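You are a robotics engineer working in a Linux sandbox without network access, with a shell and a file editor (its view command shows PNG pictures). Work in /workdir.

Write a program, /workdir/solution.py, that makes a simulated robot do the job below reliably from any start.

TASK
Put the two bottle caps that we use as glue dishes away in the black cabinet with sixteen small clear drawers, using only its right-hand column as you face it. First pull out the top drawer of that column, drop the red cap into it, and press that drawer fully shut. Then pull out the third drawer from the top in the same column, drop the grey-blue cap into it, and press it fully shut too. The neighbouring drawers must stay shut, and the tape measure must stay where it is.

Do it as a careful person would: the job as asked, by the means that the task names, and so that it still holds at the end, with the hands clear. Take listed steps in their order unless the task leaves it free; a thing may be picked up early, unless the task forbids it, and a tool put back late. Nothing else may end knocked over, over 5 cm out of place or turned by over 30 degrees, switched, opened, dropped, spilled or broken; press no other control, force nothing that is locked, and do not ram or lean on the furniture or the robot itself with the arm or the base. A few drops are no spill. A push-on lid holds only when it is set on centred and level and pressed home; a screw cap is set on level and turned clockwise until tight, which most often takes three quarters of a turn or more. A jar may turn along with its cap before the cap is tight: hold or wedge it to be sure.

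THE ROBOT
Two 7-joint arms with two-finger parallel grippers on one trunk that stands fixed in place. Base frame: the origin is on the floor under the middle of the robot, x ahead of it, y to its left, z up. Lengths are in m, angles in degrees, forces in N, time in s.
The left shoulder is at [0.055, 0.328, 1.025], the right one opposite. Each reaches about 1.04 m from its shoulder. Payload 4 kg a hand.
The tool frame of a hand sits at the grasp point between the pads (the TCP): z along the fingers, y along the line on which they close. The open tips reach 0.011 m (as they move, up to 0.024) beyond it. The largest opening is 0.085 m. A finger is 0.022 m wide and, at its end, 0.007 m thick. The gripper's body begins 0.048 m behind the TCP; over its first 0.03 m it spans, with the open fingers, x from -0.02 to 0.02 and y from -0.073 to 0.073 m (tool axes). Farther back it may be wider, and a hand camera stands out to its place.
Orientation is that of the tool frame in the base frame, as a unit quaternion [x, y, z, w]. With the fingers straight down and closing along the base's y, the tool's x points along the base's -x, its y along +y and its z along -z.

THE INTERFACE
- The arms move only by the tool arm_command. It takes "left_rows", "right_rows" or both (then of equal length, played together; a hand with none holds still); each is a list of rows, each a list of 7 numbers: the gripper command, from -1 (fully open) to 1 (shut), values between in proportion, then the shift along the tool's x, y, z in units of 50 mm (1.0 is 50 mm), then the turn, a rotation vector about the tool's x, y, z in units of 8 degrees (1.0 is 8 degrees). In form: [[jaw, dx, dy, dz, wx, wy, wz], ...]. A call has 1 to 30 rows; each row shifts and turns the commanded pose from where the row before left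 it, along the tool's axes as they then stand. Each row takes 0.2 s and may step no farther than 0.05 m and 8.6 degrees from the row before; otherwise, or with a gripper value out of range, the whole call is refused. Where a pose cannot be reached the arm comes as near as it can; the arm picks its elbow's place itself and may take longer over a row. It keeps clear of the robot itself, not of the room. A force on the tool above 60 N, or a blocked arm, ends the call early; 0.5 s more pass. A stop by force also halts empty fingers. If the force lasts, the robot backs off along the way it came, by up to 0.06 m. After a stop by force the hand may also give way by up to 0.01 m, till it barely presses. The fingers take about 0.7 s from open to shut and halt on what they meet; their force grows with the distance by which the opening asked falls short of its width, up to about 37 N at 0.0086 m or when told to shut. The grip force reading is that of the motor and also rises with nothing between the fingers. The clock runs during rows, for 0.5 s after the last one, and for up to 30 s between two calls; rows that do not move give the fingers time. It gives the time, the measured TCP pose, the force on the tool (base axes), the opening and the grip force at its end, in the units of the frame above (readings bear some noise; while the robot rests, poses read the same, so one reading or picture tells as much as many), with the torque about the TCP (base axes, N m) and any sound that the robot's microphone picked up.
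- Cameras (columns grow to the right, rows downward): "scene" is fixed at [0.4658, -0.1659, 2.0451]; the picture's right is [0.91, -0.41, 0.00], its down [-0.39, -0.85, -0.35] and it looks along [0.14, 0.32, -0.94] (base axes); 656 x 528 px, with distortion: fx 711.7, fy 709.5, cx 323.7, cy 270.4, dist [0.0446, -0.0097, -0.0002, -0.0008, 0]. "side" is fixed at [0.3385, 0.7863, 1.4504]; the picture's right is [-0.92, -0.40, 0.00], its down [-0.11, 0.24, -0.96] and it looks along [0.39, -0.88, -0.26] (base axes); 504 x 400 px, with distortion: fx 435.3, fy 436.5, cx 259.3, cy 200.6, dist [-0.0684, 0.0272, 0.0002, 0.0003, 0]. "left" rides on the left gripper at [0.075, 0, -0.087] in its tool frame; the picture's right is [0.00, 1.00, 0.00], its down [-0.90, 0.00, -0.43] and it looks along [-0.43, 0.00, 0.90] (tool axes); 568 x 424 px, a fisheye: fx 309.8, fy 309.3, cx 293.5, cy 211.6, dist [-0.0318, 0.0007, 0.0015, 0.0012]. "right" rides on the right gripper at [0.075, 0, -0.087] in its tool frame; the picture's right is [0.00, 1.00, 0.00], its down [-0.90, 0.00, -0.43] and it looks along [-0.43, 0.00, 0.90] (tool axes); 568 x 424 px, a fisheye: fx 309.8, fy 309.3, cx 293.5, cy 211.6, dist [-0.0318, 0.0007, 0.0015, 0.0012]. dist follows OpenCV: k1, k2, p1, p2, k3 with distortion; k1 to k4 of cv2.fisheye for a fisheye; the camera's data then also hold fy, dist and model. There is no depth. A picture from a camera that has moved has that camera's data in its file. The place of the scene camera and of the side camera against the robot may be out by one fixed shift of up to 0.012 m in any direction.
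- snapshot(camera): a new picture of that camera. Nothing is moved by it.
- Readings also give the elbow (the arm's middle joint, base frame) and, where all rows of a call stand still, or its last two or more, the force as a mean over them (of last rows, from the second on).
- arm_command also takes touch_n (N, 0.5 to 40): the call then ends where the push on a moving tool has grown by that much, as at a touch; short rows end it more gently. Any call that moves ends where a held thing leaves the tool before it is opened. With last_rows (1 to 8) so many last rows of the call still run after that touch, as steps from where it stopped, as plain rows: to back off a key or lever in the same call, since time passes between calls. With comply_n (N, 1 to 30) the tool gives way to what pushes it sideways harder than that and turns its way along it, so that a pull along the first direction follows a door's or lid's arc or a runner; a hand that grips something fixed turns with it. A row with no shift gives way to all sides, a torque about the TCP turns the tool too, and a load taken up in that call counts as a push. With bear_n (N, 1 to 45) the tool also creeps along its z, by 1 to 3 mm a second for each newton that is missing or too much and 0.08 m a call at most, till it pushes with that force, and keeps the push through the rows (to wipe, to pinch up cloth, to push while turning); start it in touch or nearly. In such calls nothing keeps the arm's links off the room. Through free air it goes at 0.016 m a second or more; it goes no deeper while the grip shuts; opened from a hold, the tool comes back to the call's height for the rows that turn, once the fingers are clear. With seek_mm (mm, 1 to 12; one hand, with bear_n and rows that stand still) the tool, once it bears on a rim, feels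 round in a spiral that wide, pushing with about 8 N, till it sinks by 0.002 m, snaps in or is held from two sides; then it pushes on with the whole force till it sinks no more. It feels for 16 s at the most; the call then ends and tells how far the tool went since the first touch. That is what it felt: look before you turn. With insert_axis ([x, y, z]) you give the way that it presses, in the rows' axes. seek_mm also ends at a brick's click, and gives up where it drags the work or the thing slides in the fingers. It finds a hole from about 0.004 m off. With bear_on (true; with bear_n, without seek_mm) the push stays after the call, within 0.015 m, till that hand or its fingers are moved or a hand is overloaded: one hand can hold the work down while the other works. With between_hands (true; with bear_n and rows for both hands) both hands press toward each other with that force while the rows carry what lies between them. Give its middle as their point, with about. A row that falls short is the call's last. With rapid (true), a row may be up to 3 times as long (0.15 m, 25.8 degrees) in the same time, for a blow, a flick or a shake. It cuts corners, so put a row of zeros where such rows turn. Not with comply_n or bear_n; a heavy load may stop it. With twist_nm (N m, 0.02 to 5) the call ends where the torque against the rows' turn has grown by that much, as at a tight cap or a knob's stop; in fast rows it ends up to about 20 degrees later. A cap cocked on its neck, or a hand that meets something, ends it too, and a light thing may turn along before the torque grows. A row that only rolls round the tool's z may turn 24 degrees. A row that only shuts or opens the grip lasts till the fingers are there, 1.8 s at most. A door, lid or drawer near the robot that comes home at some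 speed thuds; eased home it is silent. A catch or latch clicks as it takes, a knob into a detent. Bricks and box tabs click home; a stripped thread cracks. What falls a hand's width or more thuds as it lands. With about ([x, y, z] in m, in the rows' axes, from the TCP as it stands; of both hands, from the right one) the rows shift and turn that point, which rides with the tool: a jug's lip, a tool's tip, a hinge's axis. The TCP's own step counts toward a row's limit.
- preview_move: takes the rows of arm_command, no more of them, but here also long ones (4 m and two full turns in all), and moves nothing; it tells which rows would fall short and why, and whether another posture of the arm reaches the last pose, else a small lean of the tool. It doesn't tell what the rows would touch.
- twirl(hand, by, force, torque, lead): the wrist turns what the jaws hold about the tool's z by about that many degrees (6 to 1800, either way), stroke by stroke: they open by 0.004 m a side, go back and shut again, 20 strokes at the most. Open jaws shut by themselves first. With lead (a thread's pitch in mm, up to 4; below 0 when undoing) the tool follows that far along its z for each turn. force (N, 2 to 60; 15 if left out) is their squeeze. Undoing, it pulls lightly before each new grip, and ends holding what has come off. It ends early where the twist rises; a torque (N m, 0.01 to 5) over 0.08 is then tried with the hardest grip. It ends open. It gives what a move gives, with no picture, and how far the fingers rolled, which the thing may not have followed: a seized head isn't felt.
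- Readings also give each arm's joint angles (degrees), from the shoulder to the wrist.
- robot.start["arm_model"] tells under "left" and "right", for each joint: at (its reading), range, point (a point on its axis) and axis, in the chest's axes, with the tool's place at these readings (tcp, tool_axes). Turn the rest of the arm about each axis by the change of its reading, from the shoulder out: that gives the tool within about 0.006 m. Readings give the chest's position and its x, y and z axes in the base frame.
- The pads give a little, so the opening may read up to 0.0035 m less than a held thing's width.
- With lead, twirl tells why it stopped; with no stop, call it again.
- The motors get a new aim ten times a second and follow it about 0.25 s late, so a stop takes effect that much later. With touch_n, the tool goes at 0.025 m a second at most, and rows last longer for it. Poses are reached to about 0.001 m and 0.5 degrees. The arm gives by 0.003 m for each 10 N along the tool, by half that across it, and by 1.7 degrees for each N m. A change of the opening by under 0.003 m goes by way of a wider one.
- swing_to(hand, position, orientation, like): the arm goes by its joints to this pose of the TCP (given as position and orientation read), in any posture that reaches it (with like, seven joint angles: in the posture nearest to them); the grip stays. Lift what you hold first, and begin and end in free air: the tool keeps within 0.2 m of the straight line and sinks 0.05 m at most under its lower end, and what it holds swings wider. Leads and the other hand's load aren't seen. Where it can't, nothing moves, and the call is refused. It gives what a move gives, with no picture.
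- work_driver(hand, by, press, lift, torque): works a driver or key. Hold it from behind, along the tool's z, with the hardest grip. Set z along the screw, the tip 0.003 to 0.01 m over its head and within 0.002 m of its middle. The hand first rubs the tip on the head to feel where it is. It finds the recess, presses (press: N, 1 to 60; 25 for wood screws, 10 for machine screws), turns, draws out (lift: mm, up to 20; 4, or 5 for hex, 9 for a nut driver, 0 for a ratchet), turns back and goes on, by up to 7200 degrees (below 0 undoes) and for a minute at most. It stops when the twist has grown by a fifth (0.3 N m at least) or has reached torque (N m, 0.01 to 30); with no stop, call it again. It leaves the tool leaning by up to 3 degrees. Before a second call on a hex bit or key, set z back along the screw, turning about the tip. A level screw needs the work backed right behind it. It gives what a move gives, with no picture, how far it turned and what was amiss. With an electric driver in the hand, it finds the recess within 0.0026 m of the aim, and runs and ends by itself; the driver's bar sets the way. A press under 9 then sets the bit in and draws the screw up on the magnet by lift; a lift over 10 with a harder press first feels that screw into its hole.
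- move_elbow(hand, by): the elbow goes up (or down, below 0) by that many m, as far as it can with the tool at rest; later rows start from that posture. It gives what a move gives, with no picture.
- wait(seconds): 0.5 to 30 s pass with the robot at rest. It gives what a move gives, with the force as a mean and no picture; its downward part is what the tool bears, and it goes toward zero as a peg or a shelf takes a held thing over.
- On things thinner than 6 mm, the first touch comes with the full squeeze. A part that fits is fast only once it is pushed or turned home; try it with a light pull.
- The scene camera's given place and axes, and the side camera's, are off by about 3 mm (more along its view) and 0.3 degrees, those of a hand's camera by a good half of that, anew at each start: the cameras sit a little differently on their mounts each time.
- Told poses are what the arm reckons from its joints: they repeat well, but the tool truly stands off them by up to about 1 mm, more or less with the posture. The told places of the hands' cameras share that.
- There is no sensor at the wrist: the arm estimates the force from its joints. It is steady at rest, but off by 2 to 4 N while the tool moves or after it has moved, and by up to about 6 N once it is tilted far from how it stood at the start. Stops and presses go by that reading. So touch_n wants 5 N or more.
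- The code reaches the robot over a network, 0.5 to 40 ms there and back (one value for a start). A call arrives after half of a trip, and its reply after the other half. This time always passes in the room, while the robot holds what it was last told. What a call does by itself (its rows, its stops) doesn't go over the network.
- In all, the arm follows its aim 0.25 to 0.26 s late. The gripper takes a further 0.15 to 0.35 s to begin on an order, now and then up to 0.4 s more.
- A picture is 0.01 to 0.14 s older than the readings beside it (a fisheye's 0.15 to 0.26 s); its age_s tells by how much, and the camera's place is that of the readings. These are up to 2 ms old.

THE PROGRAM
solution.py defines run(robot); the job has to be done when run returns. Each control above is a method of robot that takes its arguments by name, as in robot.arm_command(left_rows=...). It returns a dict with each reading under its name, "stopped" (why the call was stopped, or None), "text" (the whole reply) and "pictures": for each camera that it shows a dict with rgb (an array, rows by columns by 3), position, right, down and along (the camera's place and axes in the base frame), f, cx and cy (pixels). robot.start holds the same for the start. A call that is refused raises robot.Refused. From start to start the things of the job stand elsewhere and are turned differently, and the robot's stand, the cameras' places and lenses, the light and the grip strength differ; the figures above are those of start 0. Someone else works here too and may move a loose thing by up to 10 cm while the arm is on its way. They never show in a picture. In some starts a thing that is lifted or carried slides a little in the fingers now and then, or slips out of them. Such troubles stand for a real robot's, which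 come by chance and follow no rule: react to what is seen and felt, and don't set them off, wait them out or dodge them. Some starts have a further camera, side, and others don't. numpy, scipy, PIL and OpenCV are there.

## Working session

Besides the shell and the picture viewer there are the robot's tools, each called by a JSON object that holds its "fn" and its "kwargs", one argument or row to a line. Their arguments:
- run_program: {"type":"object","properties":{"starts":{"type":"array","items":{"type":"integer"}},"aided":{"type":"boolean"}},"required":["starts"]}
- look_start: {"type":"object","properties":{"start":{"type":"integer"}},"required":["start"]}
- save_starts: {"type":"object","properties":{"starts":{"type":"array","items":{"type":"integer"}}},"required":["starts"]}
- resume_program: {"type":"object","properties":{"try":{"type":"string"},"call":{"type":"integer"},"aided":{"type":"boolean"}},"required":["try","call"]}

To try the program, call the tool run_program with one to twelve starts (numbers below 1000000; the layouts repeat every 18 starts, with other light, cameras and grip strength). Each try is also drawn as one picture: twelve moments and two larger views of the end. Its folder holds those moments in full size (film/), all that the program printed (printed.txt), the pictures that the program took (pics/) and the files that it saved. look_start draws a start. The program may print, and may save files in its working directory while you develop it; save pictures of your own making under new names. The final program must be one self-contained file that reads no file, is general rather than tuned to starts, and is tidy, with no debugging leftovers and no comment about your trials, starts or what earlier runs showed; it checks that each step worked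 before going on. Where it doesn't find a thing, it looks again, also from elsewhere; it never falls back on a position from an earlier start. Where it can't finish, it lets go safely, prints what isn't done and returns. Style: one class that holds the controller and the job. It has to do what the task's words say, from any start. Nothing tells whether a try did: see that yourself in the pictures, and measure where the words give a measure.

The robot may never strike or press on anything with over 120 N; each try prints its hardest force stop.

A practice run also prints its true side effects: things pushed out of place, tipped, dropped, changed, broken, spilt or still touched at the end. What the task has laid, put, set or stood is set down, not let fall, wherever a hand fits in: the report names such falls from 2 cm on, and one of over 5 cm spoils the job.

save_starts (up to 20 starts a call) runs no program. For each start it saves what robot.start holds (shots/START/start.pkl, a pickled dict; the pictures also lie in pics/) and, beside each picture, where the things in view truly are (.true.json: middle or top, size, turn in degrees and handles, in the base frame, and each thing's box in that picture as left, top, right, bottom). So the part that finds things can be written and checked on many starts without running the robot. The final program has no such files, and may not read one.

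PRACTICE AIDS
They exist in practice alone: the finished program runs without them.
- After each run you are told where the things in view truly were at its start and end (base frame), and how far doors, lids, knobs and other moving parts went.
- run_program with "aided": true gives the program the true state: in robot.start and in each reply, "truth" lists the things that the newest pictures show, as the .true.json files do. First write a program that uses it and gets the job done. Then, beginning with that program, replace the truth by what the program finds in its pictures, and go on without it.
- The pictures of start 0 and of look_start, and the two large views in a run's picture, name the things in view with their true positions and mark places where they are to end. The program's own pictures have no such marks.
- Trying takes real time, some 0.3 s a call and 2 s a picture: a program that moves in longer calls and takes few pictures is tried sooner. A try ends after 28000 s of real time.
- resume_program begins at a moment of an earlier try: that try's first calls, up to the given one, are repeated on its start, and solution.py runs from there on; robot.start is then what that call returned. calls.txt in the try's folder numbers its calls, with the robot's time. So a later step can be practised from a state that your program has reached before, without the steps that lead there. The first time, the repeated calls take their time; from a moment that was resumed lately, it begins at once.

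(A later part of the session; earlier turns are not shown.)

{"fn": "run_program", "kwargs": {
  "starts": [1,2,3,5,6,7,8,14]
}}

```text
start 1: the program ran to its end; ended at 138 s after 77 calls; force stops 0; side effects: none; picture: runs/005_start1/film.png
truly, at the start (base frame, m): top right small parts cabinet drawer middle [0.652, 0.175, 1.128], slid to 0.0 (shut 0.0, open 0.125); bottle cap middle [0.456, -0.083, 0.886], turned -108.0 degrees; top right small parts cabinet drawer inside top [0.654, 0.175, 1.111], turned -90.0 degrees; third right small parts cabinet drawer middle [0.652, 0.175, 0.982], slid to 0.0 (shut 0.0, open 0.125); bottle cap middle [0.341, -0.021, 0.886], turned 78.0 degrees; third right small parts cabinet drawer inside top [0.654, 0.175, 0.965], turned -90.0 degrees; second right small parts cabinet drawer middle [0.652, 0.175, 1.055], slid to 0.0 (shut 0.0, open 0.125); top second small parts cabinet drawer middle [0.652, 0.369, 1.128], slid to 0.0 (shut 0.0, open 0.125); top third small parts cabinet drawer middle [0.652, 0.272, 1.128], slid to 0.0 (shut 0.0, open 0.125); second second small parts cabinet drawer middle [0.652, 0.369, 1.055], slid to 0.0 (shut 0.0, open 0.125); second third small parts cabinet drawer middle [0.652, 0.272, 1.055], slid to 0.0 (shut 0.0, open 0.125); top left small parts cabinet drawer middle [0.652, 0.466, 1.128], slid to 0.0 (shut 0.0, open 0.125); second left small parts cabinet drawer middle [0.652, 0.466, 1.055], slid to 0.0 (shut 0.0, open 0.125); third second small parts cabinet drawer middle [0.652, 0.369, 0.982], slid to 0.0 (shut 0.0, open 0.125); third third small parts cabinet drawer middle [0.652, 0.272, 0.982], slid to 0.0 (shut 0.0, open 0.125); third left small parts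 cabinet drawer middle [0.652, 0.466, 0.982], slid to 0.0 (shut 0.0, open 0.125)
truly, at the end (base frame, m): top right small parts cabinet drawer middle [0.652, 0.175, 1.128], slid to -0.0 (shut 0.0, open 0.125); bottle cap middle [0.622, 0.169, 1.117], turned -101.0 degrees; top right small parts cabinet drawer inside top [0.654, 0.175, 1.111], turned -90.0 degrees; third right small parts cabinet drawer middle [0.652, 0.175, 0.982], slid to -0.0 (shut 0.0, open 0.125); bottle cap middle [0.616, 0.171, 0.971], turned 105.0 degrees; second right small parts cabinet drawer middle [0.652, 0.175, 1.055], slid to 0.0 (shut 0.0, open 0.125); top third small parts cabinet drawer middle [0.652, 0.272, 1.128], slid to 0.0 (shut 0.0, open 0.125); second third small parts cabinet drawer middle [0.652, 0.272, 1.055], slid to 0.0 (shut 0.0, open 0.125); third third small parts cabinet drawer middle [0.652, 0.272, 0.982], slid to 0.0 (shut 0.0, open 0.125); top second small parts cabinet drawer middle [0.652, 0.369, 1.128], slid to 0.0 (shut 0.0, open 0.125); second second small parts cabinet drawer middle [0.652, 0.369, 1.055], slid to 0.0 (shut 0.0, open 0.125); bottom right small parts cabinet drawer middle [0.652, 0.175, 0.909], slid to 0.0 (shut 0.0, open 0.125); bottom third small parts cabinet drawer middle [0.652, 0.272, 0.909], slid to 0.0 (shut 0.0, open 0.125); third second small parts cabinet drawer middle [0.652, 0.369, 0.982], slid to 0.0 (shut 0.0, open 0.125); top chest drawer middle [0.455, 0.14, 0.749], slid to 0.0 (shut 0.0, open 0.343)
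truly, parts that move: top right small parts cabinet drawer slides from 0 (shut) to 125 (open) mm: 0 at the start, 0 to 119.9 on the way, -0 at the end; third right small parts cabinet drawer slides from 0 (shut) to 125 (open) mm: 0 at the start, 0 to 121.8 on the way, -0 at the end; second right small parts cabinet drawer slides from 0 (shut) to 125 (open) mm: 0 at the start, 0 to 0 on the way, 0 at the end; top second small parts cabinet drawer slides from 0 (shut) to 125 (open) mm: 0 at the start, 0 to 0 on the way, 0 at the end; top third small parts cabinet drawer slides from 0 (shut) to 125 (open) mm: 0 at the start, 0 to 0 on the way, 0 at the end; second second small parts cabinet drawer slides from 0 (shut) to 125 (open) mm: 0 at the start, 0 to 0 on the way, 0 at the end; second third small parts cabinet drawer slides from 0 (shut) to 125 (open) mm: 0 at the start, 0 to 0 on the way, 0 at the end; top left small parts cabinet drawer slides from 0 (shut) to 125 (open) mm: 0 at the start, 0 to 0 on the way, 0 at the end
The top drawer is out by 120 mm.
The red cap lies in the top drawer.
The top drawer is shut.
The third drawer is out by 121 mm.
The grey-blue cap lies in the third drawer.
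The third drawer is shut.
Done: both caps are in their drawers, and the drawers are shut.

start 2: the program ran to its end; ended at 136 s after 77 calls; force stops 0; side effects: none; picture: runs/005_start2/film.png
truly, at the start (base frame, m): top right small parts cabinet drawer middle [0.852, 0.175, 1.128], slid to 0.0 (shut 0.0, open 0.125); bottle cap middle [0.538, -0.08, 0.886], turned -168.0 degrees; third right small parts cabinet drawer middle [0.852, 0.175, 0.982], slid to 0.0 (shut 0.0, open 0.125); bottle cap middle [0.567, 0.021, 0.886], turned 143.0 degrees; second right small parts cabinet drawer middle [0.852, 0.175, 1.055], slid to 0.0 (shut 0.0, open 0.125)
truly, at the end (base frame, m): top right small parts cabinet drawer middle [0.852, 0.175, 1.128], slid to -0.0 (shut 0.0, open 0.125); bottle cap middle [0.822, 0.15, 1.117], turned -159.0 degrees; top right small parts cabinet drawer inside top [0.854, 0.175, 1.111], turned -90.0 degrees; third right small parts cabinet drawer middle [0.852, 0.175, 0.982], slid to -0.0 (shut 0.0, open 0.125); bottle cap middle [0.823, 0.174, 0.971], turned 138.0 degrees; second right small parts cabinet drawer middle [0.852, 0.175, 1.055], slid to 0.0 (shut 0.0, open 0.125); top third small parts cabinet drawer middle [0.852, 0.272, 1.128], slid to 0.0 (shut 0.0, open 0.125); second third small parts cabinet drawer middle [0.852, 0.272, 1.055], slid to 0.0 (shut 0.0, open 0.125); third third small parts cabinet drawer middle [0.852, 0.272, 0.982], slid to 0.0 (shut 0.0, open 0.125); top second small parts cabinet drawer middle [0.852, 0.369, 1.128], slid to 0.0 (shut 0.0, open 0.125); second second small parts cabinet drawer middle [0.852, 0.369, 1.055], slid to 0.0 (shut 0.0, open 0.125); bottom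 right small parts cabinet drawer middle [0.852, 0.175, 0.909], slid to 0.0 (shut 0.0, open 0.125); bottom third small parts cabinet drawer middle [0.852, 0.272, 0.909], slid to 0.0 (shut 0.0, open 0.125); third second small parts cabinet drawer middle [0.852, 0.369, 0.982], slid to 0.0 (shut 0.0, open 0.125); top chest drawer middle [0.655, 0.14, 0.749], slid to 0.0 (shut 0.0, open 0.343)
truly, parts that move: top right small parts cabinet drawer slides from 0 (shut) to 125 (open) mm: 0 at the start, 0 to 118.5 on the way, -0 at the end; third right small parts cabinet drawer slides from 0 (shut) to 125 (open) mm: 0 at the start, 0 to 119.5 on the way, -0 at the end; second right small parts cabinet drawer slides from 0 (shut) to 125 (open) mm: 0 at the start, 0 to 0 on the way, 0 at the end; top third small parts cabinet drawer slides from 0 (shut) to 125 (open) mm: 0 at the start, 0 to 0 on the way, 0 at the end; second third small parts cabinet drawer slides from 0 (shut) to 125 (open) mm: 0 at the start, 0 to 0 on the way, 0 at the end; third third small parts cabinet drawer slides from 0 (shut) to 125 (open) mm: 0 at the start, 0 to 0 on the way, 0 at the end; top second small parts cabinet drawer slides from 0 (shut) to 125 (open) mm: 0 at the start, 0 to 0 on the way, 0 at the end; second second small parts cabinet drawer slides from 0 (shut) to 125 (open) mm: 0 at the start, 0 to 0 on the way, 0 at the end
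The top drawer is out by 119 mm.
The red cap lies in the top drawer.
The top drawer is shut.
The third drawer is out by 119 mm.
The grey-blue cap lies in the third drawer.
The third drawer is shut.
Done: both caps are in their drawers, and the drawers are shut.

start 3: the program ran to its end; ended at 166 s after 99 calls; force stops 0; side effects: none; picture: runs/005_start3/film.png
truly, at the start (base frame, m): top right small parts cabinet drawer middle [0.702, 0.125, 1.128], slid to 0.0 (shut 0.0, open 0.125); bottle cap middle [0.514, -0.134, 0.886], turned -25.0 degrees; top right small parts cabinet drawer inside top [0.704, 0.125, 1.111], turned -90.0 degrees; third right small parts cabinet drawer middle [0.702, 0.125, 0.982], slid to 0.0 (shut 0.0, open 0.125); bottle cap middle [0.407, -0.092, 0.886], turned 139.0 degrees; second right small parts cabinet drawer middle [0.702, 0.125, 1.055], slid to 0.0 (shut 0.0, open 0.125); top second small parts cabinet drawer middle [0.702, 0.319, 1.128], slid to 0.0 (shut 0.0, open 0.125); second second small parts cabinet drawer middle [0.702, 0.319, 1.055], slid to 0.0 (shut 0.0, open 0.125); top left small parts cabinet drawer middle [0.702, 0.416, 1.128], slid to 0.0 (shut 0.0, open 0.125); second left small parts cabinet drawer middle [0.702, 0.416, 1.055], slid to 0.0 (shut 0.0, open 0.125); top third small parts cabinet drawer middle [0.702, 0.222, 1.128], slid to 0.0 (shut 0.0, open 0.125); second third small parts cabinet drawer middle [0.702, 0.222, 1.055], slid to 0.0 (shut 0.0, open 0.125); third second small parts cabinet drawer middle [0.702, 0.319, 0.982], slid to 0.0 (shut 0.0, open 0.125); third left small parts cabinet drawer middle [0.702, 0.416, 0.982], slid to 0.0 (shut 0.0, open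 0.125); third third small parts cabinet drawer middle [0.702, 0.222, 0.982], slid to 0.0 (shut 0.0, open 0.125); bottom second small parts cabinet drawer middle [0.702, 0.319, 0.909], slid to 0.0 (shut 0.0, open 0.125)
truly, at the end (base frame, m): top right small parts cabinet drawer middle [0.702, 0.125, 1.128], slid to -0.0 (shut 0.0, open 0.125); bottle cap middle [0.674, 0.125, 1.117], turned -27.0 degrees; top right small parts cabinet drawer inside top [0.704, 0.125, 1.111], turned -90.0 degrees; third right small parts cabinet drawer middle [0.702, 0.125, 0.982], slid to -0.0 (shut 0.0, open 0.125); bottle cap middle [0.67, 0.121, 0.971], turned 156.0 degrees; second right small parts cabinet drawer middle [0.702, 0.125, 1.055], slid to 0.0 (shut 0.0, open 0.125); top third small parts cabinet drawer middle [0.702, 0.222, 1.128], slid to 0.0 (shut 0.0, open 0.125); second third small parts cabinet drawer middle [0.702, 0.222, 1.055], slid to 0.0 (shut 0.0, open 0.125); top second small parts cabinet drawer middle [0.702, 0.319, 1.128], slid to 0.0 (shut 0.0, open 0.125); third third small parts cabinet drawer middle [0.702, 0.222, 0.982], slid to 0.0 (shut 0.0, open 0.125); tape measure middle [0.632, -0.07, 0.913], turned -120.0 degrees; second second small parts cabinet drawer middle [0.702, 0.319, 1.055], slid to 0.0 (shut 0.0, open 0.125); bottom right small parts cabinet drawer middle [0.702, 0.125, 0.909], slid to 0.0 (shut 0.0, open 0.125); bottom third small parts cabinet drawer middle [0.702, 0.222, 0.909], slid to 0.0 (shut 0.0, open 0.125); third second small parts cabinet drawer middle [0.702, 0.319, 0.982], slid to 0.0 (shut 0.0, open 0.125); top chest drawer middle [0.505, 0.09, 0.749], slid to 0.0 (shut 0.0, open 0.343)
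truly, parts that move: top right small parts cabinet drawer slides from 0 (shut) to 125 (open) mm: 0 at the start, 0 to 119.3 on the way, -0 at the end; third right small parts cabinet drawer slides from 0 (shut) to 125 (open) mm: 0 at the start, 0 to 118.9 on the way, -0 at the end; second right small parts cabinet drawer slides from 0 (shut) to 125 (open) mm: 0 at the start, 0 to 0 on the way, 0 at the end; top second small parts cabinet drawer slides from 0 (shut) to 125 (open) mm: 0 at the start, 0 to 0 on the way, 0 at the end; second second small parts cabinet drawer slides from 0 (shut) to 125 (open) mm: 0 at the start, 0 to 0 on the way, 0 at the end; top left small parts cabinet drawer slides from 0 (shut) to 125 (open) mm: 0 at the start, 0 to 0 on the way, 0 at the end; second left small parts cabinet drawer slides from 0 (shut) to 125 (open) mm: 0 at the start, 0 to 0 on the way, 0 at the end; top third small parts cabinet drawer slides from 0 (shut) to 125 (open) mm: 0 at the start, 0 to 0 on the way, 0 at the end
The top drawer is out by 119 mm.
The red cap lies in the top drawer.
The top drawer is shut.
The third drawer is out by 119 mm.
The grey-blue cap lies in the third drawer.
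The third drawer is shut.
Done: both caps are in their drawers, and the drawers are shut.

start 5: the program ran to its end; ended at 135 s after 77 calls; force stops 0; side effects: none; picture: runs/005_start5/film.png
truly, at the start (base frame, m): top right small parts cabinet drawer middle [0.652, 0.175, 1.128], slid to 0.0 (shut 0.0, open 0.125); bottle cap middle [0.469, -0.002, 0.886], turned 137.0 degrees; top right small parts cabinet drawer inside top [0.654, 0.175, 1.111], turned -90.0 degrees; third right small parts cabinet drawer middle [0.652, 0.175, 0.982], slid to 0.0 (shut 0.0, open 0.125); bottle cap middle [0.43, 0.056, 0.886], turned 7.0 degrees; third right small parts cabinet drawer inside top [0.654, 0.175, 0.965], turned -90.0 degrees; second right small parts cabinet drawer middle [0.652, 0.175, 1.055], slid to 0.0 (shut 0.0, open 0.125); top second small parts cabinet drawer middle [0.652, 0.369, 1.128], slid to 0.0 (shut 0.0, open 0.125); top third small parts cabinet drawer middle [0.652, 0.272, 1.128], slid to 0.0 (shut 0.0, open 0.125); second second small parts cabinet drawer middle [0.652, 0.369, 1.055], slid to 0.0 (shut 0.0, open 0.125); second third small parts cabinet drawer middle [0.652, 0.272, 1.055], slid to 0.0 (shut 0.0, open 0.125); top left small parts cabinet drawer middle [0.652, 0.466, 1.128], slid to 0.0 (shut 0.0, open 0.125); second left small parts cabinet drawer middle [0.652, 0.466, 1.055], slid to 0.0 (shut 0.0, open 0.125); third second small parts cabinet drawer middle [0.652, 0.369, 0.982], slid to 0.0 (shut 0.0, open 0.125); third third small parts cabinet drawer middle [0.652, 0.272, 0.982], slid to 0.0 (shut 0.0, open 0.125); third left small parts cabinet drawer middle [0.652, 0.466, 0.982], slid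 to 0.0 (shut 0.0, open 0.125)
truly, at the end (base frame, m): top right small parts cabinet drawer middle [0.652, 0.175, 1.128], slid to -0.0 (shut 0.0, open 0.125); bottle cap middle [0.622, 0.173, 1.117], turned 156.0 degrees; third right small parts cabinet drawer middle [0.652, 0.175, 0.982], slid to -0.0 (shut 0.0, open 0.125); bottle cap middle [0.623, 0.174, 0.971], turned 1.0 degrees; second right small parts cabinet drawer middle [0.652, 0.175, 1.055], slid to 0.0 (shut 0.0, open 0.125); top third small parts cabinet drawer middle [0.652, 0.272, 1.128], slid to 0.0 (shut 0.0, open 0.125); second third small parts cabinet drawer middle [0.652, 0.272, 1.055], slid to 0.0 (shut 0.0, open 0.125); third third small parts cabinet drawer middle [0.652, 0.272, 0.982], slid to 0.0 (shut 0.0, open 0.125); top second small parts cabinet drawer middle [0.652, 0.369, 1.128], slid to 0.0 (shut 0.0, open 0.125); second second small parts cabinet drawer middle [0.652, 0.369, 1.055], slid to 0.0 (shut 0.0, open 0.125); bottom right small parts cabinet drawer middle [0.652, 0.175, 0.909], slid to 0.0 (shut 0.0, open 0.125); bottom third small parts cabinet drawer middle [0.652, 0.272, 0.909], slid to 0.0 (shut 0.0, open 0.125); third second small parts cabinet drawer middle [0.652, 0.369, 0.982], slid to 0.0 (shut 0.0, open 0.125); tape measure middle [0.627, -0.057, 0.913], turned -120.0 degrees; top chest drawer middle [0.455, 0.14, 0.749], slid to 0.0 (shut 0.0, open 0.343)
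truly, parts that move: top right small parts cabinet drawer slides from 0 (shut) to 125 (open) mm: 0 at the start, 0 to 119 on the way, -0 at the end; third right small parts cabinet drawer slides from 0 (shut) to 125 (open) mm: 0 at the start, 0 to 119.9 on the way, -0 at the end; second right small parts cabinet drawer slides from 0 (shut) to 125 (open) mm: 0 at the start, 0 to 0 on the way, 0 at the end; top second small parts cabinet drawer slides from 0 (shut) to 125 (open) mm: 0 at the start, 0 to 0 on the way, 0 at the end; top third small parts cabinet drawer slides from 0 (shut) to 125 (open) mm: 0 at the start, 0 to 0 on the way, 0 at the end; second second small parts cabinet drawer slides from 0 (shut) to 125 (open) mm: 0 at the start, 0 to 0 on the way, 0 at the end; second third small parts cabinet drawer slides from 0 (shut) to 125 (open) mm: 0 at the start, 0 to 0 on the way, 0 at the end; top left small parts cabinet drawer slides from 0 (shut) to 125 (open) mm: 0 at the start, 0 to 0 on the way, 0 at the end
The top drawer is out by 118 mm.
The red cap lies in the top drawer.
The top drawer is shut.
The third drawer is out by 119 mm.
The grey-blue cap lies in the third drawer.
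The third drawer is shut.
Done: both caps are in their drawers, and the drawers are shut.

start 6: the program ran to its end; ended at 136 s after 85 calls; force stops 0; side effects: none; picture: runs/005_start6/film.png
truly, at the start (base frame, m): top right small parts cabinet drawer middle [0.702, 0.025, 1.128], slid to 0.0 (shut 0.0, open 0.125); bottle cap middle [0.45, -0.132, 0.886], turned 166.0 degrees; third right small parts cabinet drawer middle [0.702, 0.025, 0.982], slid to 0.0 (shut 0.0, open 0.125); bottle cap middle [0.382, -0.101, 0.886], turned -131.0 degrees; second right small parts cabinet drawer middle [0.702, 0.025, 1.055], slid to 0.0 (shut 0.0, open 0.125); top left small parts cabinet drawer middle [0.702, 0.316, 1.128], slid to 0.0 (shut 0.0, open 0.125); second left small parts cabinet drawer middle [0.702, 0.316, 1.055], slid to 0.0 (shut 0.0, open 0.125); top second small parts cabinet drawer middle [0.702, 0.219, 1.128], slid to 0.0 (shut 0.0, open 0.125); second second small parts cabinet drawer middle [0.702, 0.219, 1.055], slid to 0.0 (shut 0.0, open 0.125); third left small parts cabinet drawer middle [0.702, 0.316, 0.982], slid to 0.0 (shut 0.0, open 0.125); third second small parts cabinet drawer middle [0.702, 0.219, 0.982], slid to 0.0 (shut 0.0, open 0.125); dust mask middle [0.517, 0.54, 0.832], turned -110.0 degrees; top third small parts cabinet drawer middle [0.702, 0.122, 1.128], slid to 0.0 (shut 0.0, open 0.125); bottom left small parts cabinet drawer middle [0.702, 0.316, 0.909], slid to 0.0 (shut 0.0, open 0.125); second third small parts cabinet drawer middle [0.702, 0.122, 1.055], slid to 0.0 (shut 0.0, open 0.125); bottom second small parts cabinet drawer middle [0.702, 0.219, 0.909], slid to 0.0 (shut 0.0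, open 0.125)
truly, at the end (base frame, m): top right small parts cabinet drawer middle [0.702, 0.025, 1.128], slid to -0.0 (shut 0.0, open 0.125); bottle cap middle [0.674, 0.019, 1.117], turned 103.0 degrees; third right small parts cabinet drawer middle [0.702, 0.025, 0.982], slid to -0.0 (shut 0.0, open 0.125); bottle cap middle [0.67, 0.024, 0.971], turned -110.0 degrees; second right small parts cabinet drawer middle [0.702, 0.025, 1.055], slid to 0.0 (shut 0.0, open 0.125); top third small parts cabinet drawer middle [0.702, 0.122, 1.128], slid to 0.0 (shut 0.0, open 0.125); second third small parts cabinet drawer middle [0.702, 0.122, 1.055], slid to 0.0 (shut 0.0, open 0.125); third third small parts cabinet drawer middle [0.702, 0.122, 0.982], slid to 0.0 (shut 0.0, open 0.125); top second small parts cabinet drawer middle [0.702, 0.219, 1.128], slid to 0.0 (shut 0.0, open 0.125); second second small parts cabinet drawer middle [0.702, 0.219, 1.055], slid to 0.0 (shut 0.0, open 0.125); tape measure middle [0.677, -0.137, 0.913], turned -120.0 degrees; bottom right small parts cabinet drawer middle [0.702, 0.025, 0.909], slid to 0.0 (shut 0.0, open 0.125); bottom third small parts cabinet drawer middle [0.702, 0.122, 0.909], slid to 0.0 (shut 0.0, open 0.125); third second small parts cabinet drawer middle [0.702, 0.219, 0.982], slid to 0.0 (shut 0.0, open 0.125); top chest drawer middle [0.505, -0.01, 0.749], slid to 0.0 (shut 0.0, open 0.343)
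truly, parts that move: top right small parts cabinet drawer slides from 0 (shut) to 125 (open) mm: 0 at the start, 0 to 120.8 on the way, -0 at the end; third right small parts cabinet drawer slides from 0 (shut) to 125 (open) mm: 0 at the start, 0 to 118.4 on the way, -0 at the end; second right small parts cabinet drawer slides from 0 (shut) to 125 (open) mm: 0 at the start, 0 to 0 on the way, 0 at the end; top left small parts cabinet drawer slides from 0 (shut) to 125 (open) mm: 0 at the start, 0 to 0 on the way, 0 at the end; second left small parts cabinet drawer slides from 0 (shut) to 125 (open) mm: 0 at the start, 0 to 0 on the way, 0 at the end; top second small parts cabinet drawer slides from 0 (shut) to 125 (open) mm: 0 at the start, 0 to 0 on the way, 0 at the end; second second small parts cabinet drawer slides from 0 (shut) to 125 (open) mm: 0 at the start, 0 to 0 on the way, 0 at the end; third left small parts cabinet drawer slides from 0 (shut) to 125 (open) mm: 0 at the start, 0 to 0 on the way, 0 at the end
The top drawer is out by 120 mm.
The red cap lies in the top drawer.
The top drawer is shut.
The third drawer is out by 119 mm.
The grey-blue cap lies in the third drawer.
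The third drawer is shut.
Done: both caps are in their drawers, and the drawers are shut.

start 7: the program ran to its end; ended at 129 s after 77 calls; force stops 0; side effects: none; picture: runs/005_start7/film.png
truly, at the start (base frame, m): top right small parts cabinet drawer middle [0.652, 0.175, 1.128], slid to 0.0 (shut 0.0, open 0.125); bottle cap middle [0.517, -0.01, 0.886], turned -47.0 degrees; top right small parts cabinet drawer inside top [0.654, 0.175, 1.111], turned -90.0 degrees; third right small parts cabinet drawer middle [0.652, 0.175, 0.982], slid to 0.0 (shut 0.0, open 0.125); bottle cap middle [0.395, 0.074, 0.886], turned 90.0 degrees; third right small parts cabinet drawer inside top [0.654, 0.175, 0.965], turned -90.0 degrees; second right small parts cabinet drawer middle [0.652, 0.175, 1.055], slid to 0.0 (shut 0.0, open 0.125); top second small parts cabinet drawer middle [0.652, 0.369, 1.128], slid to 0.0 (shut 0.0, open 0.125); top third small parts cabinet drawer middle [0.652, 0.272, 1.128], slid to 0.0 (shut 0.0, open 0.125); second second small parts cabinet drawer middle [0.652, 0.369, 1.055], slid to 0.0 (shut 0.0, open 0.125); second third small parts cabinet drawer middle [0.652, 0.272, 1.055], slid to 0.0 (shut 0.0, open 0.125); top left small parts cabinet drawer middle [0.652, 0.466, 1.128], slid to 0.0 (shut 0.0, open 0.125); second left small parts cabinet drawer middle [0.652, 0.466, 1.055], slid to 0.0 (shut 0.0, open 0.125); third second small parts cabinet drawer middle [0.652, 0.369, 0.982], slid to 0.0 (shut 0.0, open 0.125); third third small parts cabinet drawer middle [0.652, 0.272, 0.982], slid to 0.0 (shut 0.0, open 0.125); third left small parts cabinet drawer middle [0.652, 0.466, 0.982], slid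 to 0.0 (shut 0.0, open 0.125)
truly, at the end (base frame, m): top right small parts cabinet drawer middle [0.652, 0.175, 1.128], slid to -0.0 (shut 0.0, open 0.125); bottle cap middle [0.625, 0.175, 1.117], turned -49.0 degrees; third right small parts cabinet drawer middle [0.652, 0.175, 0.982], slid to -0.0 (shut 0.0, open 0.125); bottle cap middle [0.62, 0.172, 0.971], turned 97.0 degrees; second right small parts cabinet drawer middle [0.652, 0.175, 1.055], slid to 0.0 (shut 0.0, open 0.125); top third small parts cabinet drawer middle [0.652, 0.272, 1.128], slid to 0.0 (shut 0.0, open 0.125); second third small parts cabinet drawer middle [0.652, 0.272, 1.055], slid to 0.0 (shut 0.0, open 0.125); third third small parts cabinet drawer middle [0.652, 0.272, 0.982], slid to 0.0 (shut 0.0, open 0.125); top second small parts cabinet drawer middle [0.652, 0.369, 1.128], slid to 0.0 (shut 0.0, open 0.125); second second small parts cabinet drawer middle [0.652, 0.369, 1.055], slid to 0.0 (shut 0.0, open 0.125); tape measure middle [0.627, 0.028, 0.913], turned -120.0 degrees; bottom right small parts cabinet drawer middle [0.652, 0.175, 0.909], slid to 0.0 (shut 0.0, open 0.125); bottom third small parts cabinet drawer middle [0.652, 0.272, 0.909], slid to 0.0 (shut 0.0, open 0.125); third second small parts cabinet drawer middle [0.652, 0.369, 0.982], slid to 0.0 (shut 0.0, open 0.125); top chest drawer middle [0.455, 0.14, 0.749], slid to 0.0 (shut 0.0, open 0.343)
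truly, parts that move: top right small parts cabinet drawer slides from 0 (shut) to 125 (open) mm: 0 at the start, 0 to 119.3 on the way, -0 at the end; third right small parts cabinet drawer slides from 0 (shut) to 125 (open) mm: 0 at the start, 0 to 119.1 on the way, -0 at the end; second right small parts cabinet drawer slides from 0 (shut) to 125 (open) mm: 0 at the start, 0 to 0 on the way, 0 at the end; top second small parts cabinet drawer slides from 0 (shut) to 125 (open) mm: 0 at the start, 0 to 0 on the way, 0 at the end; top third small parts cabinet drawer slides from 0 (shut) to 125 (open) mm: 0 at the start, 0 to 0 on the way, 0 at the end; second second small parts cabinet drawer slides from 0 (shut) to 125 (open) mm: 0 at the start, 0 to 0 on the way, 0 at the end; second third small parts cabinet drawer slides from 0 (shut) to 125 (open) mm: 0 at the start, 0 to 0 on the way, 0 at the end; top left small parts cabinet drawer slides from 0 (shut) to 125 (open) mm: 0 at the start, 0 to 0 on the way, 0 at the end
The top drawer is out by 119 mm.
The red cap lies in the top drawer.
The top drawer is shut.
The third drawer is out by 119 mm.
The grey-blue cap lies in the third drawer.
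The third drawer is shut.
Done: both caps are in their drawers, and the drawers are shut.

start 8: the program ran to its end; ended at 128 s after 77 calls; force stops 0; side effects: none; picture: runs/005_start8/film.png
truly, at the start (base frame, m): top right small parts cabinet drawer middle [0.752, 0.175, 1.128], slid to 0.0 (shut 0.0, open 0.125); bottle cap middle [0.492, -0.098, 0.886], turned 155.0 degrees; top right small parts cabinet drawer inside top [0.754, 0.175, 1.111], turned -90.0 degrees; third right small parts cabinet drawer middle [0.752, 0.175, 0.982], slid to 0.0 (shut 0.0, open 0.125); bottle cap middle [0.424, -0.015, 0.886], turned 77.0 degrees; third right small parts cabinet drawer inside top [0.754, 0.175, 0.965], turned -90.0 degrees; second right small parts cabinet drawer middle [0.752, 0.175, 1.055], slid to 0.0 (shut 0.0, open 0.125); top second small parts cabinet drawer middle [0.752, 0.369, 1.128], slid to 0.0 (shut 0.0, open 0.125); top third small parts cabinet drawer middle [0.752, 0.272, 1.128], slid to 0.0 (shut 0.0, open 0.125); second second small parts cabinet drawer middle [0.752, 0.369, 1.055], slid to 0.0 (shut 0.0, open 0.125); second third small parts cabinet drawer middle [0.752, 0.272, 1.055], slid to 0.0 (shut 0.0, open 0.125); top left small parts cabinet drawer middle [0.752, 0.466, 1.128], slid to 0.0 (shut 0.0, open 0.125); second left small parts cabinet drawer middle [0.752, 0.466, 1.055], slid to 0.0 (shut 0.0, open 0.125); third second small parts cabinet drawer middle [0.752, 0.369, 0.982], slid to 0.0 (shut 0.0, open 0.125); third third small parts cabinet drawer middle [0.752, 0.272, 0.982], slid to 0.0 (shut 0.0, open 0.125); third left small parts cabinet drawer middle [0.752, 0.466, 0.982], slid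 to 0.0 (shut 0.0, open 0.125)
truly, at the end (base frame, m): top right small parts cabinet drawer middle [0.752, 0.175, 1.128], slid to -0.0 (shut 0.0, open 0.125); bottle cap middle [0.774, 0.157, 1.117], turned 163.0 degrees; top right small parts cabinet drawer inside top [0.754, 0.175, 1.111], turned -90.0 degrees; third right small parts cabinet drawer middle [0.752, 0.175, 0.982], slid to -0.0 (shut 0.0, open 0.125); bottle cap middle [0.725, 0.175, 0.971], turned 85.0 degrees; second right small parts cabinet drawer middle [0.752, 0.175, 1.055], slid to 0.0 (shut 0.0, open 0.125); top third small parts cabinet drawer middle [0.752, 0.272, 1.128], slid to 0.0 (shut 0.0, open 0.125); second third small parts cabinet drawer middle [0.752, 0.272, 1.055], slid to 0.0 (shut 0.0, open 0.125); top second small parts cabinet drawer middle [0.752, 0.369, 1.128], slid to 0.0 (shut 0.0, open 0.125); third third small parts cabinet drawer middle [0.752, 0.272, 0.982], slid to 0.0 (shut 0.0, open 0.125); second second small parts cabinet drawer middle [0.752, 0.369, 1.055], slid to 0.0 (shut 0.0, open 0.125); bottom right small parts cabinet drawer middle [0.752, 0.175, 0.909], slid to 0.0 (shut 0.0, open 0.125); bottom third small parts cabinet drawer middle [0.752, 0.272, 0.909], slid to 0.0 (shut 0.0, open 0.125); third second small parts cabinet drawer middle [0.752, 0.369, 0.982], slid to 0.0 (shut 0.0, open 0.125); top chest drawer middle [0.555, 0.14, 0.749], slid to 0.0 (shut 0.0, open 0.343); tape measure middle [0.727, -0.067, 0.913], turned -120.0 degrees
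truly, parts that move: top right small parts cabinet drawer slides from 0 (shut) to 125 (open) mm: 0 at the start, 0 to 119.4 on the way, -0 at the end; third right small parts cabinet drawer slides from 0 (shut) to 125 (open) mm: 0 at the start, 0 to 118.5 on the way, -0 at the end; second right small parts cabinet drawer slides from 0 (shut) to 125 (open) mm: 0 at the start, 0 to 0 on the way, 0 at the end; top second small parts cabinet drawer slides from 0 (shut) to 125 (open) mm: 0 at the start, 0 to 0 on the way, 0 at the end; top third small parts cabinet drawer slides from 0 (shut) to 125 (open) mm: 0 at the start, 0 to 0 on the way, 0 at the end; second second small parts cabinet drawer slides from 0 (shut) to 125 (open) mm: 0 at the start, 0 to 0 on the way, 0 at the end; second third small parts cabinet drawer slides from 0 (shut) to 125 (open) mm: 0 at the start, 0 to 0 on the way, 0 at the end; top left small parts cabinet drawer slides from 0 (shut) to 125 (open) mm: 0 at the start, 0 to 0 on the way, 0 at the end
The top drawer is out by 119 mm.
The red cap lies in the top drawer.
The top drawer is shut.
The third drawer is out by 118 mm.
The grey-blue cap lies in the third drawer.
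The third drawer is shut.
Done: both caps are in their drawers, and the drawers are shut.

start 14: the program ran to its end; ended at 148 s after 80 calls; force stops 0; side effects: none; picture: runs/005_start14/film.png
truly, at the start (base frame, m): top right small parts cabinet drawer middle [0.852, 0.075, 1.128], slid to 0.0 (shut 0.0, open 0.125); bottle cap middle [0.663, -0.157, 0.886], turned -149.0 degrees; third right small parts cabinet drawer middle [0.852, 0.075, 0.982], slid to 0.0 (shut 0.0, open 0.125); bottle cap middle [0.566, -0.095, 0.886], turned -89.0 degrees; second right small parts cabinet drawer middle [0.852, 0.075, 1.055], slid to 0.0 (shut 0.0, open 0.125)
truly, at the end (base frame, m): top right small parts cabinet drawer middle [0.852, 0.075, 1.128], slid to -0.0 (shut 0.0, open 0.125); bottle cap middle [0.825, 0.073, 1.117], turned -132.0 degrees; third right small parts cabinet drawer middle [0.852, 0.075, 0.982], slid to -0.0 (shut 0.0, open 0.125); bottle cap middle [0.821, 0.076, 0.971], turned -81.0 degrees; second right small parts cabinet drawer middle [0.852, 0.075, 1.055], slid to 0.0 (shut 0.0, open 0.125); top third small parts cabinet drawer middle [0.852, 0.172, 1.128], slid to 0.0 (shut 0.0, open 0.125); second third small parts cabinet drawer middle [0.852, 0.172, 1.055], slid to 0.0 (shut 0.0, open 0.125); top second small parts cabinet drawer middle [0.852, 0.269, 1.128], slid to 0.0 (shut 0.0, open 0.125); third third small parts cabinet drawer middle [0.852, 0.172, 0.982], slid to 0.0 (shut 0.0, open 0.125); second second small parts cabinet drawer middle [0.852, 0.269, 1.055], slid to 0.0 (shut 0.0, open 0.125); bottom right small parts cabinet drawer middle [0.852, 0.075, 0.909], slid to 0.0 (shut 0.0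, open 0.125); bottom third small parts cabinet drawer middle [0.852, 0.172, 0.909], slid to 0.0 (shut 0.0, open 0.125); third second small parts cabinet drawer middle [0.852, 0.269, 0.982], slid to 0.0 (shut 0.0, open 0.125); top chest drawer middle [0.655, 0.04, 0.749], slid to 0.0 (shut 0.0, open 0.343)
truly, parts that move: top right small parts cabinet drawer slides from 0 (shut) to 125 (open) mm: 0 at the start, 0 to 120.3 on the way, -0 at the end; third right small parts cabinet drawer slides from 0 (shut) to 125 (open) mm: 0 at the start, 0 to 119.3 on the way, -0 at the end; second right small parts cabinet drawer slides from 0 (shut) to 125 (open) mm: 0 at the start, 0 to 0 on the way, 0 at the end; top third small parts cabinet drawer slides from 0 (shut) to 125 (open) mm: 0 at the start, 0 to 0 on the way, 0 at the end; second third small parts cabinet drawer slides from 0 (shut) to 125 (open) mm: 0 at the start, 0 to 0 on the way, 0 at the end; third third small parts cabinet drawer slides from 0 (shut) to 125 (open) mm: 0 at the start, 0 to 0 on the way, 0 at the end; top second small parts cabinet drawer slides from 0 (shut) to 125 (open) mm: 0 at the start, 0 to 0 on the way, 0 at the end; second second small parts cabinet drawer slides from 0 (shut) to 125 (open) mm: 0 at the start, 0 to 0 on the way, 0 at the end
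The top drawer is out by 121 mm.
The red cap lies in the top drawer.
The top drawer is shut.
The third drawer is out by 119 mm.
The grey-blue cap lies in the third drawer.
The third drawer is shut.
Done: both caps are in their drawers, and the drawers are shut.
```

```bash
cd /workdir; cat > dev/summ.py <<'E'
import sys,re,json,glob,numpy as np
def nums(t): return [float(x) for x in re.findall(r'-?\d+\.?\d*(?:e-?\d+)?',t)]
for d in sys.argv[1:]:
    n=int(d.split('start')[-1].strip('/')); T=json.load(open(f'shots/{n%18}/pics/000_scene.true.json'))['things']
    h=[t for t in T if t['name'].startswith('top right')][0]['handles'][0]; o=np.array(h)+(0.011,0,0)
    L=open(d+'/log.txt').read().replace('np.float64','').replace('float64','').split('\n'); ev=[]; elb=[]; q4=[]; F=[]; fit=None; rooms=[]; errs=[]; last=None
    for l in L:
        if ' mv ' in l:
            e=nums(re.search(r'elb \[(.*?)\]',l).group(1)); elb.append(e); q=nums(re.search(r' q \[(.*?)\]',l).group(1)); q4.append(q[3])
            F.append(np.linalg.norm(nums(re.search(r' F \[(.*?)\]',l).group(1))))
            er=np.linalg.norm(nums(re.search(r' err \[(.*?)\]',l).group(1)))
            if 'NOK' in l:
                if not('changed by' in l and er>8): ev.append(l[:6].strip()+' NOK '+re.sub(r' +',' ',l[l.index('mv'):l.index(' F ')])+l[l.index('NOK')+3:][-45:])
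                else: last=l
            else: errs.append(er)
            if 'heard' in l and 'click' not in l: ev.append(l[:6].strip()+' '+l[l.index('heard'):])
            if l.count('p') and ' w 0.0 ' in l: ev.append(l[:6].strip()+' empty')
        elif 'fit_cabinet' in l: fit=nums(l.split('->')[1])
        elif 'plan_grasp' in l and 'room' in l: rooms.append(round(nums(l.split('room')[1])[0]*1000))
        if '-> False' in l or ("-> None" in l and 'line_up' in l): ev.append(re.sub(r' +',' ',l.strip())[:40])
    elb=np.array(elb); m=elb[:,2].argmin()
    print(d.split('/')[1],'fit err',np.round((np.array(fit[:3])-o)*1000,1),'yaw %.1f m %.2f'%tuple(fit[3:5]),'elb',elb[m],'q4 %d..%d'%(min(q4),max(q4)),'F %.0f'%max(F),'err %.1f'%max(errs),'room',rooms,'looks',sum(' look ' in l for l in L))
    for e in ev: print('     ',e)
E
python3 dev/summ.py runs/005_*
```

```text
005_start1 fit err [ 0.3 -1.7 -2.1] yaw 0.6 m 0.98 elb [0.1  0.05 1.34] q4 56..138 F 9 err 3.3 room [59, 131] looks 10
005_start14 fit err [-2.8 -4.6 -1.2] yaw 0.1 m 0.98 elb [0.41 0.16 1.19] q4 22..104 F 6 err 3.3 room [48, 103] looks 10
005_start2 fit err [-0.3 -1.3 -0.7] yaw 0.1 m 0.97 elb [0.41 0.24 1.24] q4 23..113 F 4 err 2.7 room [43, 100] looks 10
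005_start3 fit err [-0.7 -3.6  0.3] yaw 0.1 m 0.98 elb [0.38 0.19 1.26] q4 38..128 F 6 err 2.0 room [58, 58, 135, 137] looks 16
      51.8 NOK mv [-0.1203 -0.2566 -0.1493] p18 y-11 err [-0.2 -0.6 0.6]eft the tool; the commanded pose is now the  
      51.8 empty
      51.8 grasp_cap [] -> False ('origin', ar
      122.6 empty
      122.6 grasp_cap [] -> False ('origin', a
005_start5 fit err [-0.3  0.3 -1.6] yaw 0.8 m 0.97 elb [0.08 0.09 1.37] q4 56..137 F 6 err 2.4 room [26, 36] looks 10
005_start6 fit err [ 4.2 -1.3  2. ] yaw 0.5 m 0.97 elb [ 0.14 -0.    1.27] q4 29..116 F 7 err 2.1 room [45, 26, 25, 92] looks 13
005_start7 fit err [-5.6 -3.4  1.5] yaw 0.2 m 0.98 elb [0.03 0.56 1.37] q4 57..139 F 5 err 2.1 room [76, 50] looks 10
005_start8 fit err [ 1.7 -1.6 -1.8] yaw 0.2 m 0.97 elb [0.18 0.1  1.35] q4 33..130 F 4 err 2.4 room [51, 143] looks 10
```

```bash
cd /workdir; cat > dev/caperr.py <<'E'
import sys,re,json,numpy as np
def nums(t): return [float(x) for x in re.findall(r'-?\d+\.?\d*(?:e-?\d+)?',t)]
for d in sys.argv[1:]:
    n=int(d.split('start')[-1].strip('/')); T=json.load(open(f'shots/{n%18}/pics/000_scene.true.json'))['things']
    caps=np.array([t['centre'] for t in T if t['name']=='bottle cap'])
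    out=[]
    for l in open(d+'/log.txt'):
        if 'note_things' in l:
            c=re.search(r"\['(.*?)'\]",l).group(1); m=re.search(r"'%s': array\(\[(.*?)\]"%c,l)
            if m:
                p=np.array(nums(m.group(1))); e=(p-caps)[np.linalg.norm(p-caps,axis=1).argmin()]
                out.append(c[0]+'(%.0f,%.0f)'%tuple(e[:2]*1000))
            else: out.append(c[0]+'-')
    print(d[5:],' '.join(out))
E
python3 dev/caperr.py runs/004_* runs/005_*; sed -E 's/array//g; s/np\.//g; s/; the commanded.*//; s/ +/ /g' runs/005_start3/log.txt | grep -B7 -A1 "grasp_cap" | cut -c1-150
```

```text
004_start0 r(1,1) r(4,-4) r(-1,-1) g(2,-2) g(4,-4) g(1,-2)
004_start13 r(-3,-5) r(-2,-2) r(-3,-1) r(-4,-4) r(-2,-3) r(-3,-3) g(-3,-2) g(-2,-2) g(-3,-1)
005_start1 r(-1,-1) r(-0,-1) r(-1,-0) g(-3,-2) g(-1,-2) g(-3,-0)
005_start14 r(-2,-4) r(-3,-4) r(-2,-3) g(-2,-4) g(-1,-3) g(-0,-2)
005_start2 r(-1,-2) r(-0,-1) r(-1,0) g(-1,-1) g(0,-1) g(-1,-0)
005_start3 r(-6,1) r(1,-2) r(-3,1) r(-8,13) r(-6,7) r(-8,10) g(-2,-3) g(-0,-1) g(-1,0) g(-11,3) g(-11,3) g(-12,3)
005_start5 r(-1,-2) r(-1,-2) r(-1,-0) g(-2,-2) g(-0,-1) g(-1,-0)
005_start6 r(4,0) r(2,-1) r(-38,-18) r(0,-65) r(-3,-63) r(-2,-64) g(3,-1) g(3,-0) g(1,2)
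005_start7 r(-4,-3) r(-2,-3) r(-2,-2) g(-2,-2) g(-2,-3) g(-0,-3)
005_start8 r(-2,1) r(-2,-1) r(-2,0) g(-3,-0) g(-3,-0) g(-3,1)
 43.2 line_up ['red'] -> True 
 45.2 mv [-0.1203 -0.2566 -0.2303] p18 y-11 {'touch_n': 7} err [ 0.9 -0.6 0.4] F [-0.4, -1.0, 2.6] w 0.0524 q [ 25 56 -61 71 66 74 104] elb [0.38 0.19
 47.6 mv [-0.1203 -0.2566 -0.2593] p18 y-11 {'touch_n': 6} err [-0. -0.5 18.6] F [-0.6, -0.1, 3.0] w 0.0524 q [ 25 57 -60 72 66 72 103] elb [0.38 0.19
 47.6 press [6] -> True 
 48.3 mv [-0.1203 -0.2566 -0.2362] p18 y-11 err [ 0.4 0.4 -0.1] F [-0.9, 0.1, 2.3] w 0.0524 q [ 25 56 -60 71 66 73 104] elb [0.38 0.19 1.26] 
 49.8 set_fingers [0.0] -> None (0.0304, 41.5)
 51.8 mv [-0.1203 -0.2566 -0.1493] p18 y-11 err [-0.2 -0.6 0.6] F [-0.5, -2.0, 1.8] w 0.0 q [ 27 51 -62 62 60 82 111] elb [0.35 0.19 1.29] NOK stopped
 51.8 grasp_cap [] -> False ('origin', ([0.6288, 0.1245, 1.1419]))
 54.0 mv [-0.27 -0.17 -0.013] p22 y-0 err [ 0.5 0.8 -0.3] F [-1.2, 1.1, -0.2] w 0.0852 q [ 22 27 -69 77 47 91 93] elb [0.24 0.27 1.4 ] 
--
 59.4 line_up ['red'] -> True 
 61.2 mv [-0.1253 -0.2483 -0.2303] p18 y-10 {'touch_n': 7} err [0.7 0.1 0.3] F [-0.7, -0.7, 1.6] w 0.052 q [ 24 55 -60 73 64 72 103] elb [0.37 0.2 1.2
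 63.4 mv [-0.1253 -0.2483 -0.2593] p18 y-10 {'touch_n': 6} err [ 0.5 0.5 19.9] F [-1.3, 1.5, 3.4] w 0.052 q [ 24 55 -59 74 65 71 103] elb [0.38 0.2 1.
 63.4 press [6] -> True 
 64.1 mv [-0.1253 -0.2483 -0.2349] p18 y-10 err [-0.4 -0.3 -0.2] F [-3.7, -0.2, 0.7] w 0.052 q [ 24 55 -59 73 64 72 102] elb [0.37 0.2 1.27] 
 65.6 set_fingers [0.0] -> None (0.03, 42.2)
 67.1 mv [-0.1253 -0.2483 -0.1493] p18 y-10 err [-0.2 -0.2 0.7] F [-0.4, 0.4, 1.8] w 0.03 q [ 26 50 -61 65 59 80 110] elb [0.35 0.2 1.3 ] 
 67.1 grasp_cap [] -> True ('origin', ([0.6288, 0.1245, 1.1418]))
 69.5 mv [-0.098 -0.125 0.0715] p18 y-5 err [ 1.3 0.1 -0.7] F [-1.6, -0.2, 1.2] w 0.03 q [ 20 38 -65 38 54 106 131] elb [0.3 0.25 1.36] 
--
 115.2 line_up ['grey-blue'] -> True 
 117.0 mv [-0.2252 -0.2153 -0.2303] p18 y-16 {'touch_n': 7} err [-0. 0.4 -0.4] F [-0.6, -0.9, 2.3] w 0.0524 q [ -95 -38 -131 94 -26 44 165] elb [0.07 
 118.8 mv [-0.2252 -0.2153 -0.2593] p18 y-15 {'touch_n': 6} err [-0.7 -0.5 20.6] F [-1.9, 1.1, 1.0] w 0.0524 q [ -97 -38 -135 95 -23 42 162] elb [0.07
 118.8 press [6] -> True 
 119.5 mv [-0.2252 -0.2153 -0.2342] p18 y-16 err [ 1. -0.1 -0.3] F [-1.8, 0.5, 1.2] w 0.0524 q [ -97 -37 -135 95 -23 43 163] elb [0.08 0.07 1.36] 
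 121.0 set_fingers [0.0] -> None (0.03, 42.0)
 122.6 mv [-0.2252 -0.2153 -0.1493] p18 y-16 err [0.1 0. 0.3] F [-0.2, -0.2, 2.8] w 0.0 q [ -95 -32 -131 86 -18 57 160] elb [0.06 0.1 1.38] 
 122.6 grasp_cap [] -> False ('origin', ([0.6286, 0.1244, 1.1424]))
 124.5 mv [-0.27 -0.17 -0.013] p22 y-0 err [ 0.3 -0.4 0.1] F [-1.1, 0.6, 1.1] w 0.0852 q [ -79 -23 -117 77 -6 76 137] elb [0.01 0.16 1.41] 
--
 129.4 line_up ['grey-blue'] -> True 
 131.2 mv [-0.2362 -0.2128 -0.2303] p18 y-16 {'touch_n': 7} err [ 0.5 -0.8 0.6] F [-1.1, -0.6, 1.3] w 0.0524 q [ -95 -36 -133 95 -23 44 162] elb [0.06
 133.2 mv [-0.2362 -0.2128 -0.2593] p18 y-16 {'touch_n': 6} err [ 0.1 -0.2 19.9] F [-1.9, -0.5, 3.9] w 0.0524 q [ -95 -37 -134 96 -24 42 163] elb [0.0
 133.2 press [6] -> True 
 133.9 mv [-0.2362 -0.2128 -0.2349] p18 y-16 err [ 0.7 0.2 -0.2] F [0.0, 0.1, 2.7] w 0.0524 q [ -95 -37 -134 96 -24 43 163] elb [0.07 0.07 1.36] 
 135.4 set_fingers [0.0] -> None (0.03, 42.3)
 136.9 mv [-0.2362 -0.2128 -0.1493] p18 y-16 err [-0.7 -0.4 0.2] F [-1.3, -1.0, 1.1] w 0.03 q [ -92 -31 -129 88 -19 56 160] elb [0.05 0.11 1.38] 
 136.9 grasp_cap [] -> True ('origin', ([0.6286, 0.1244, 1.1423]))
 138.9 mv [-0.098 -0.125 -0.0745] p18 y-5 err [-0.7 -0. -0.1] F [-1.9, 0.0, 2.4] w 0.03 q [-113 -33 -126 71 -22 70 166] elb [0.14 0.11 1.38] 
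```

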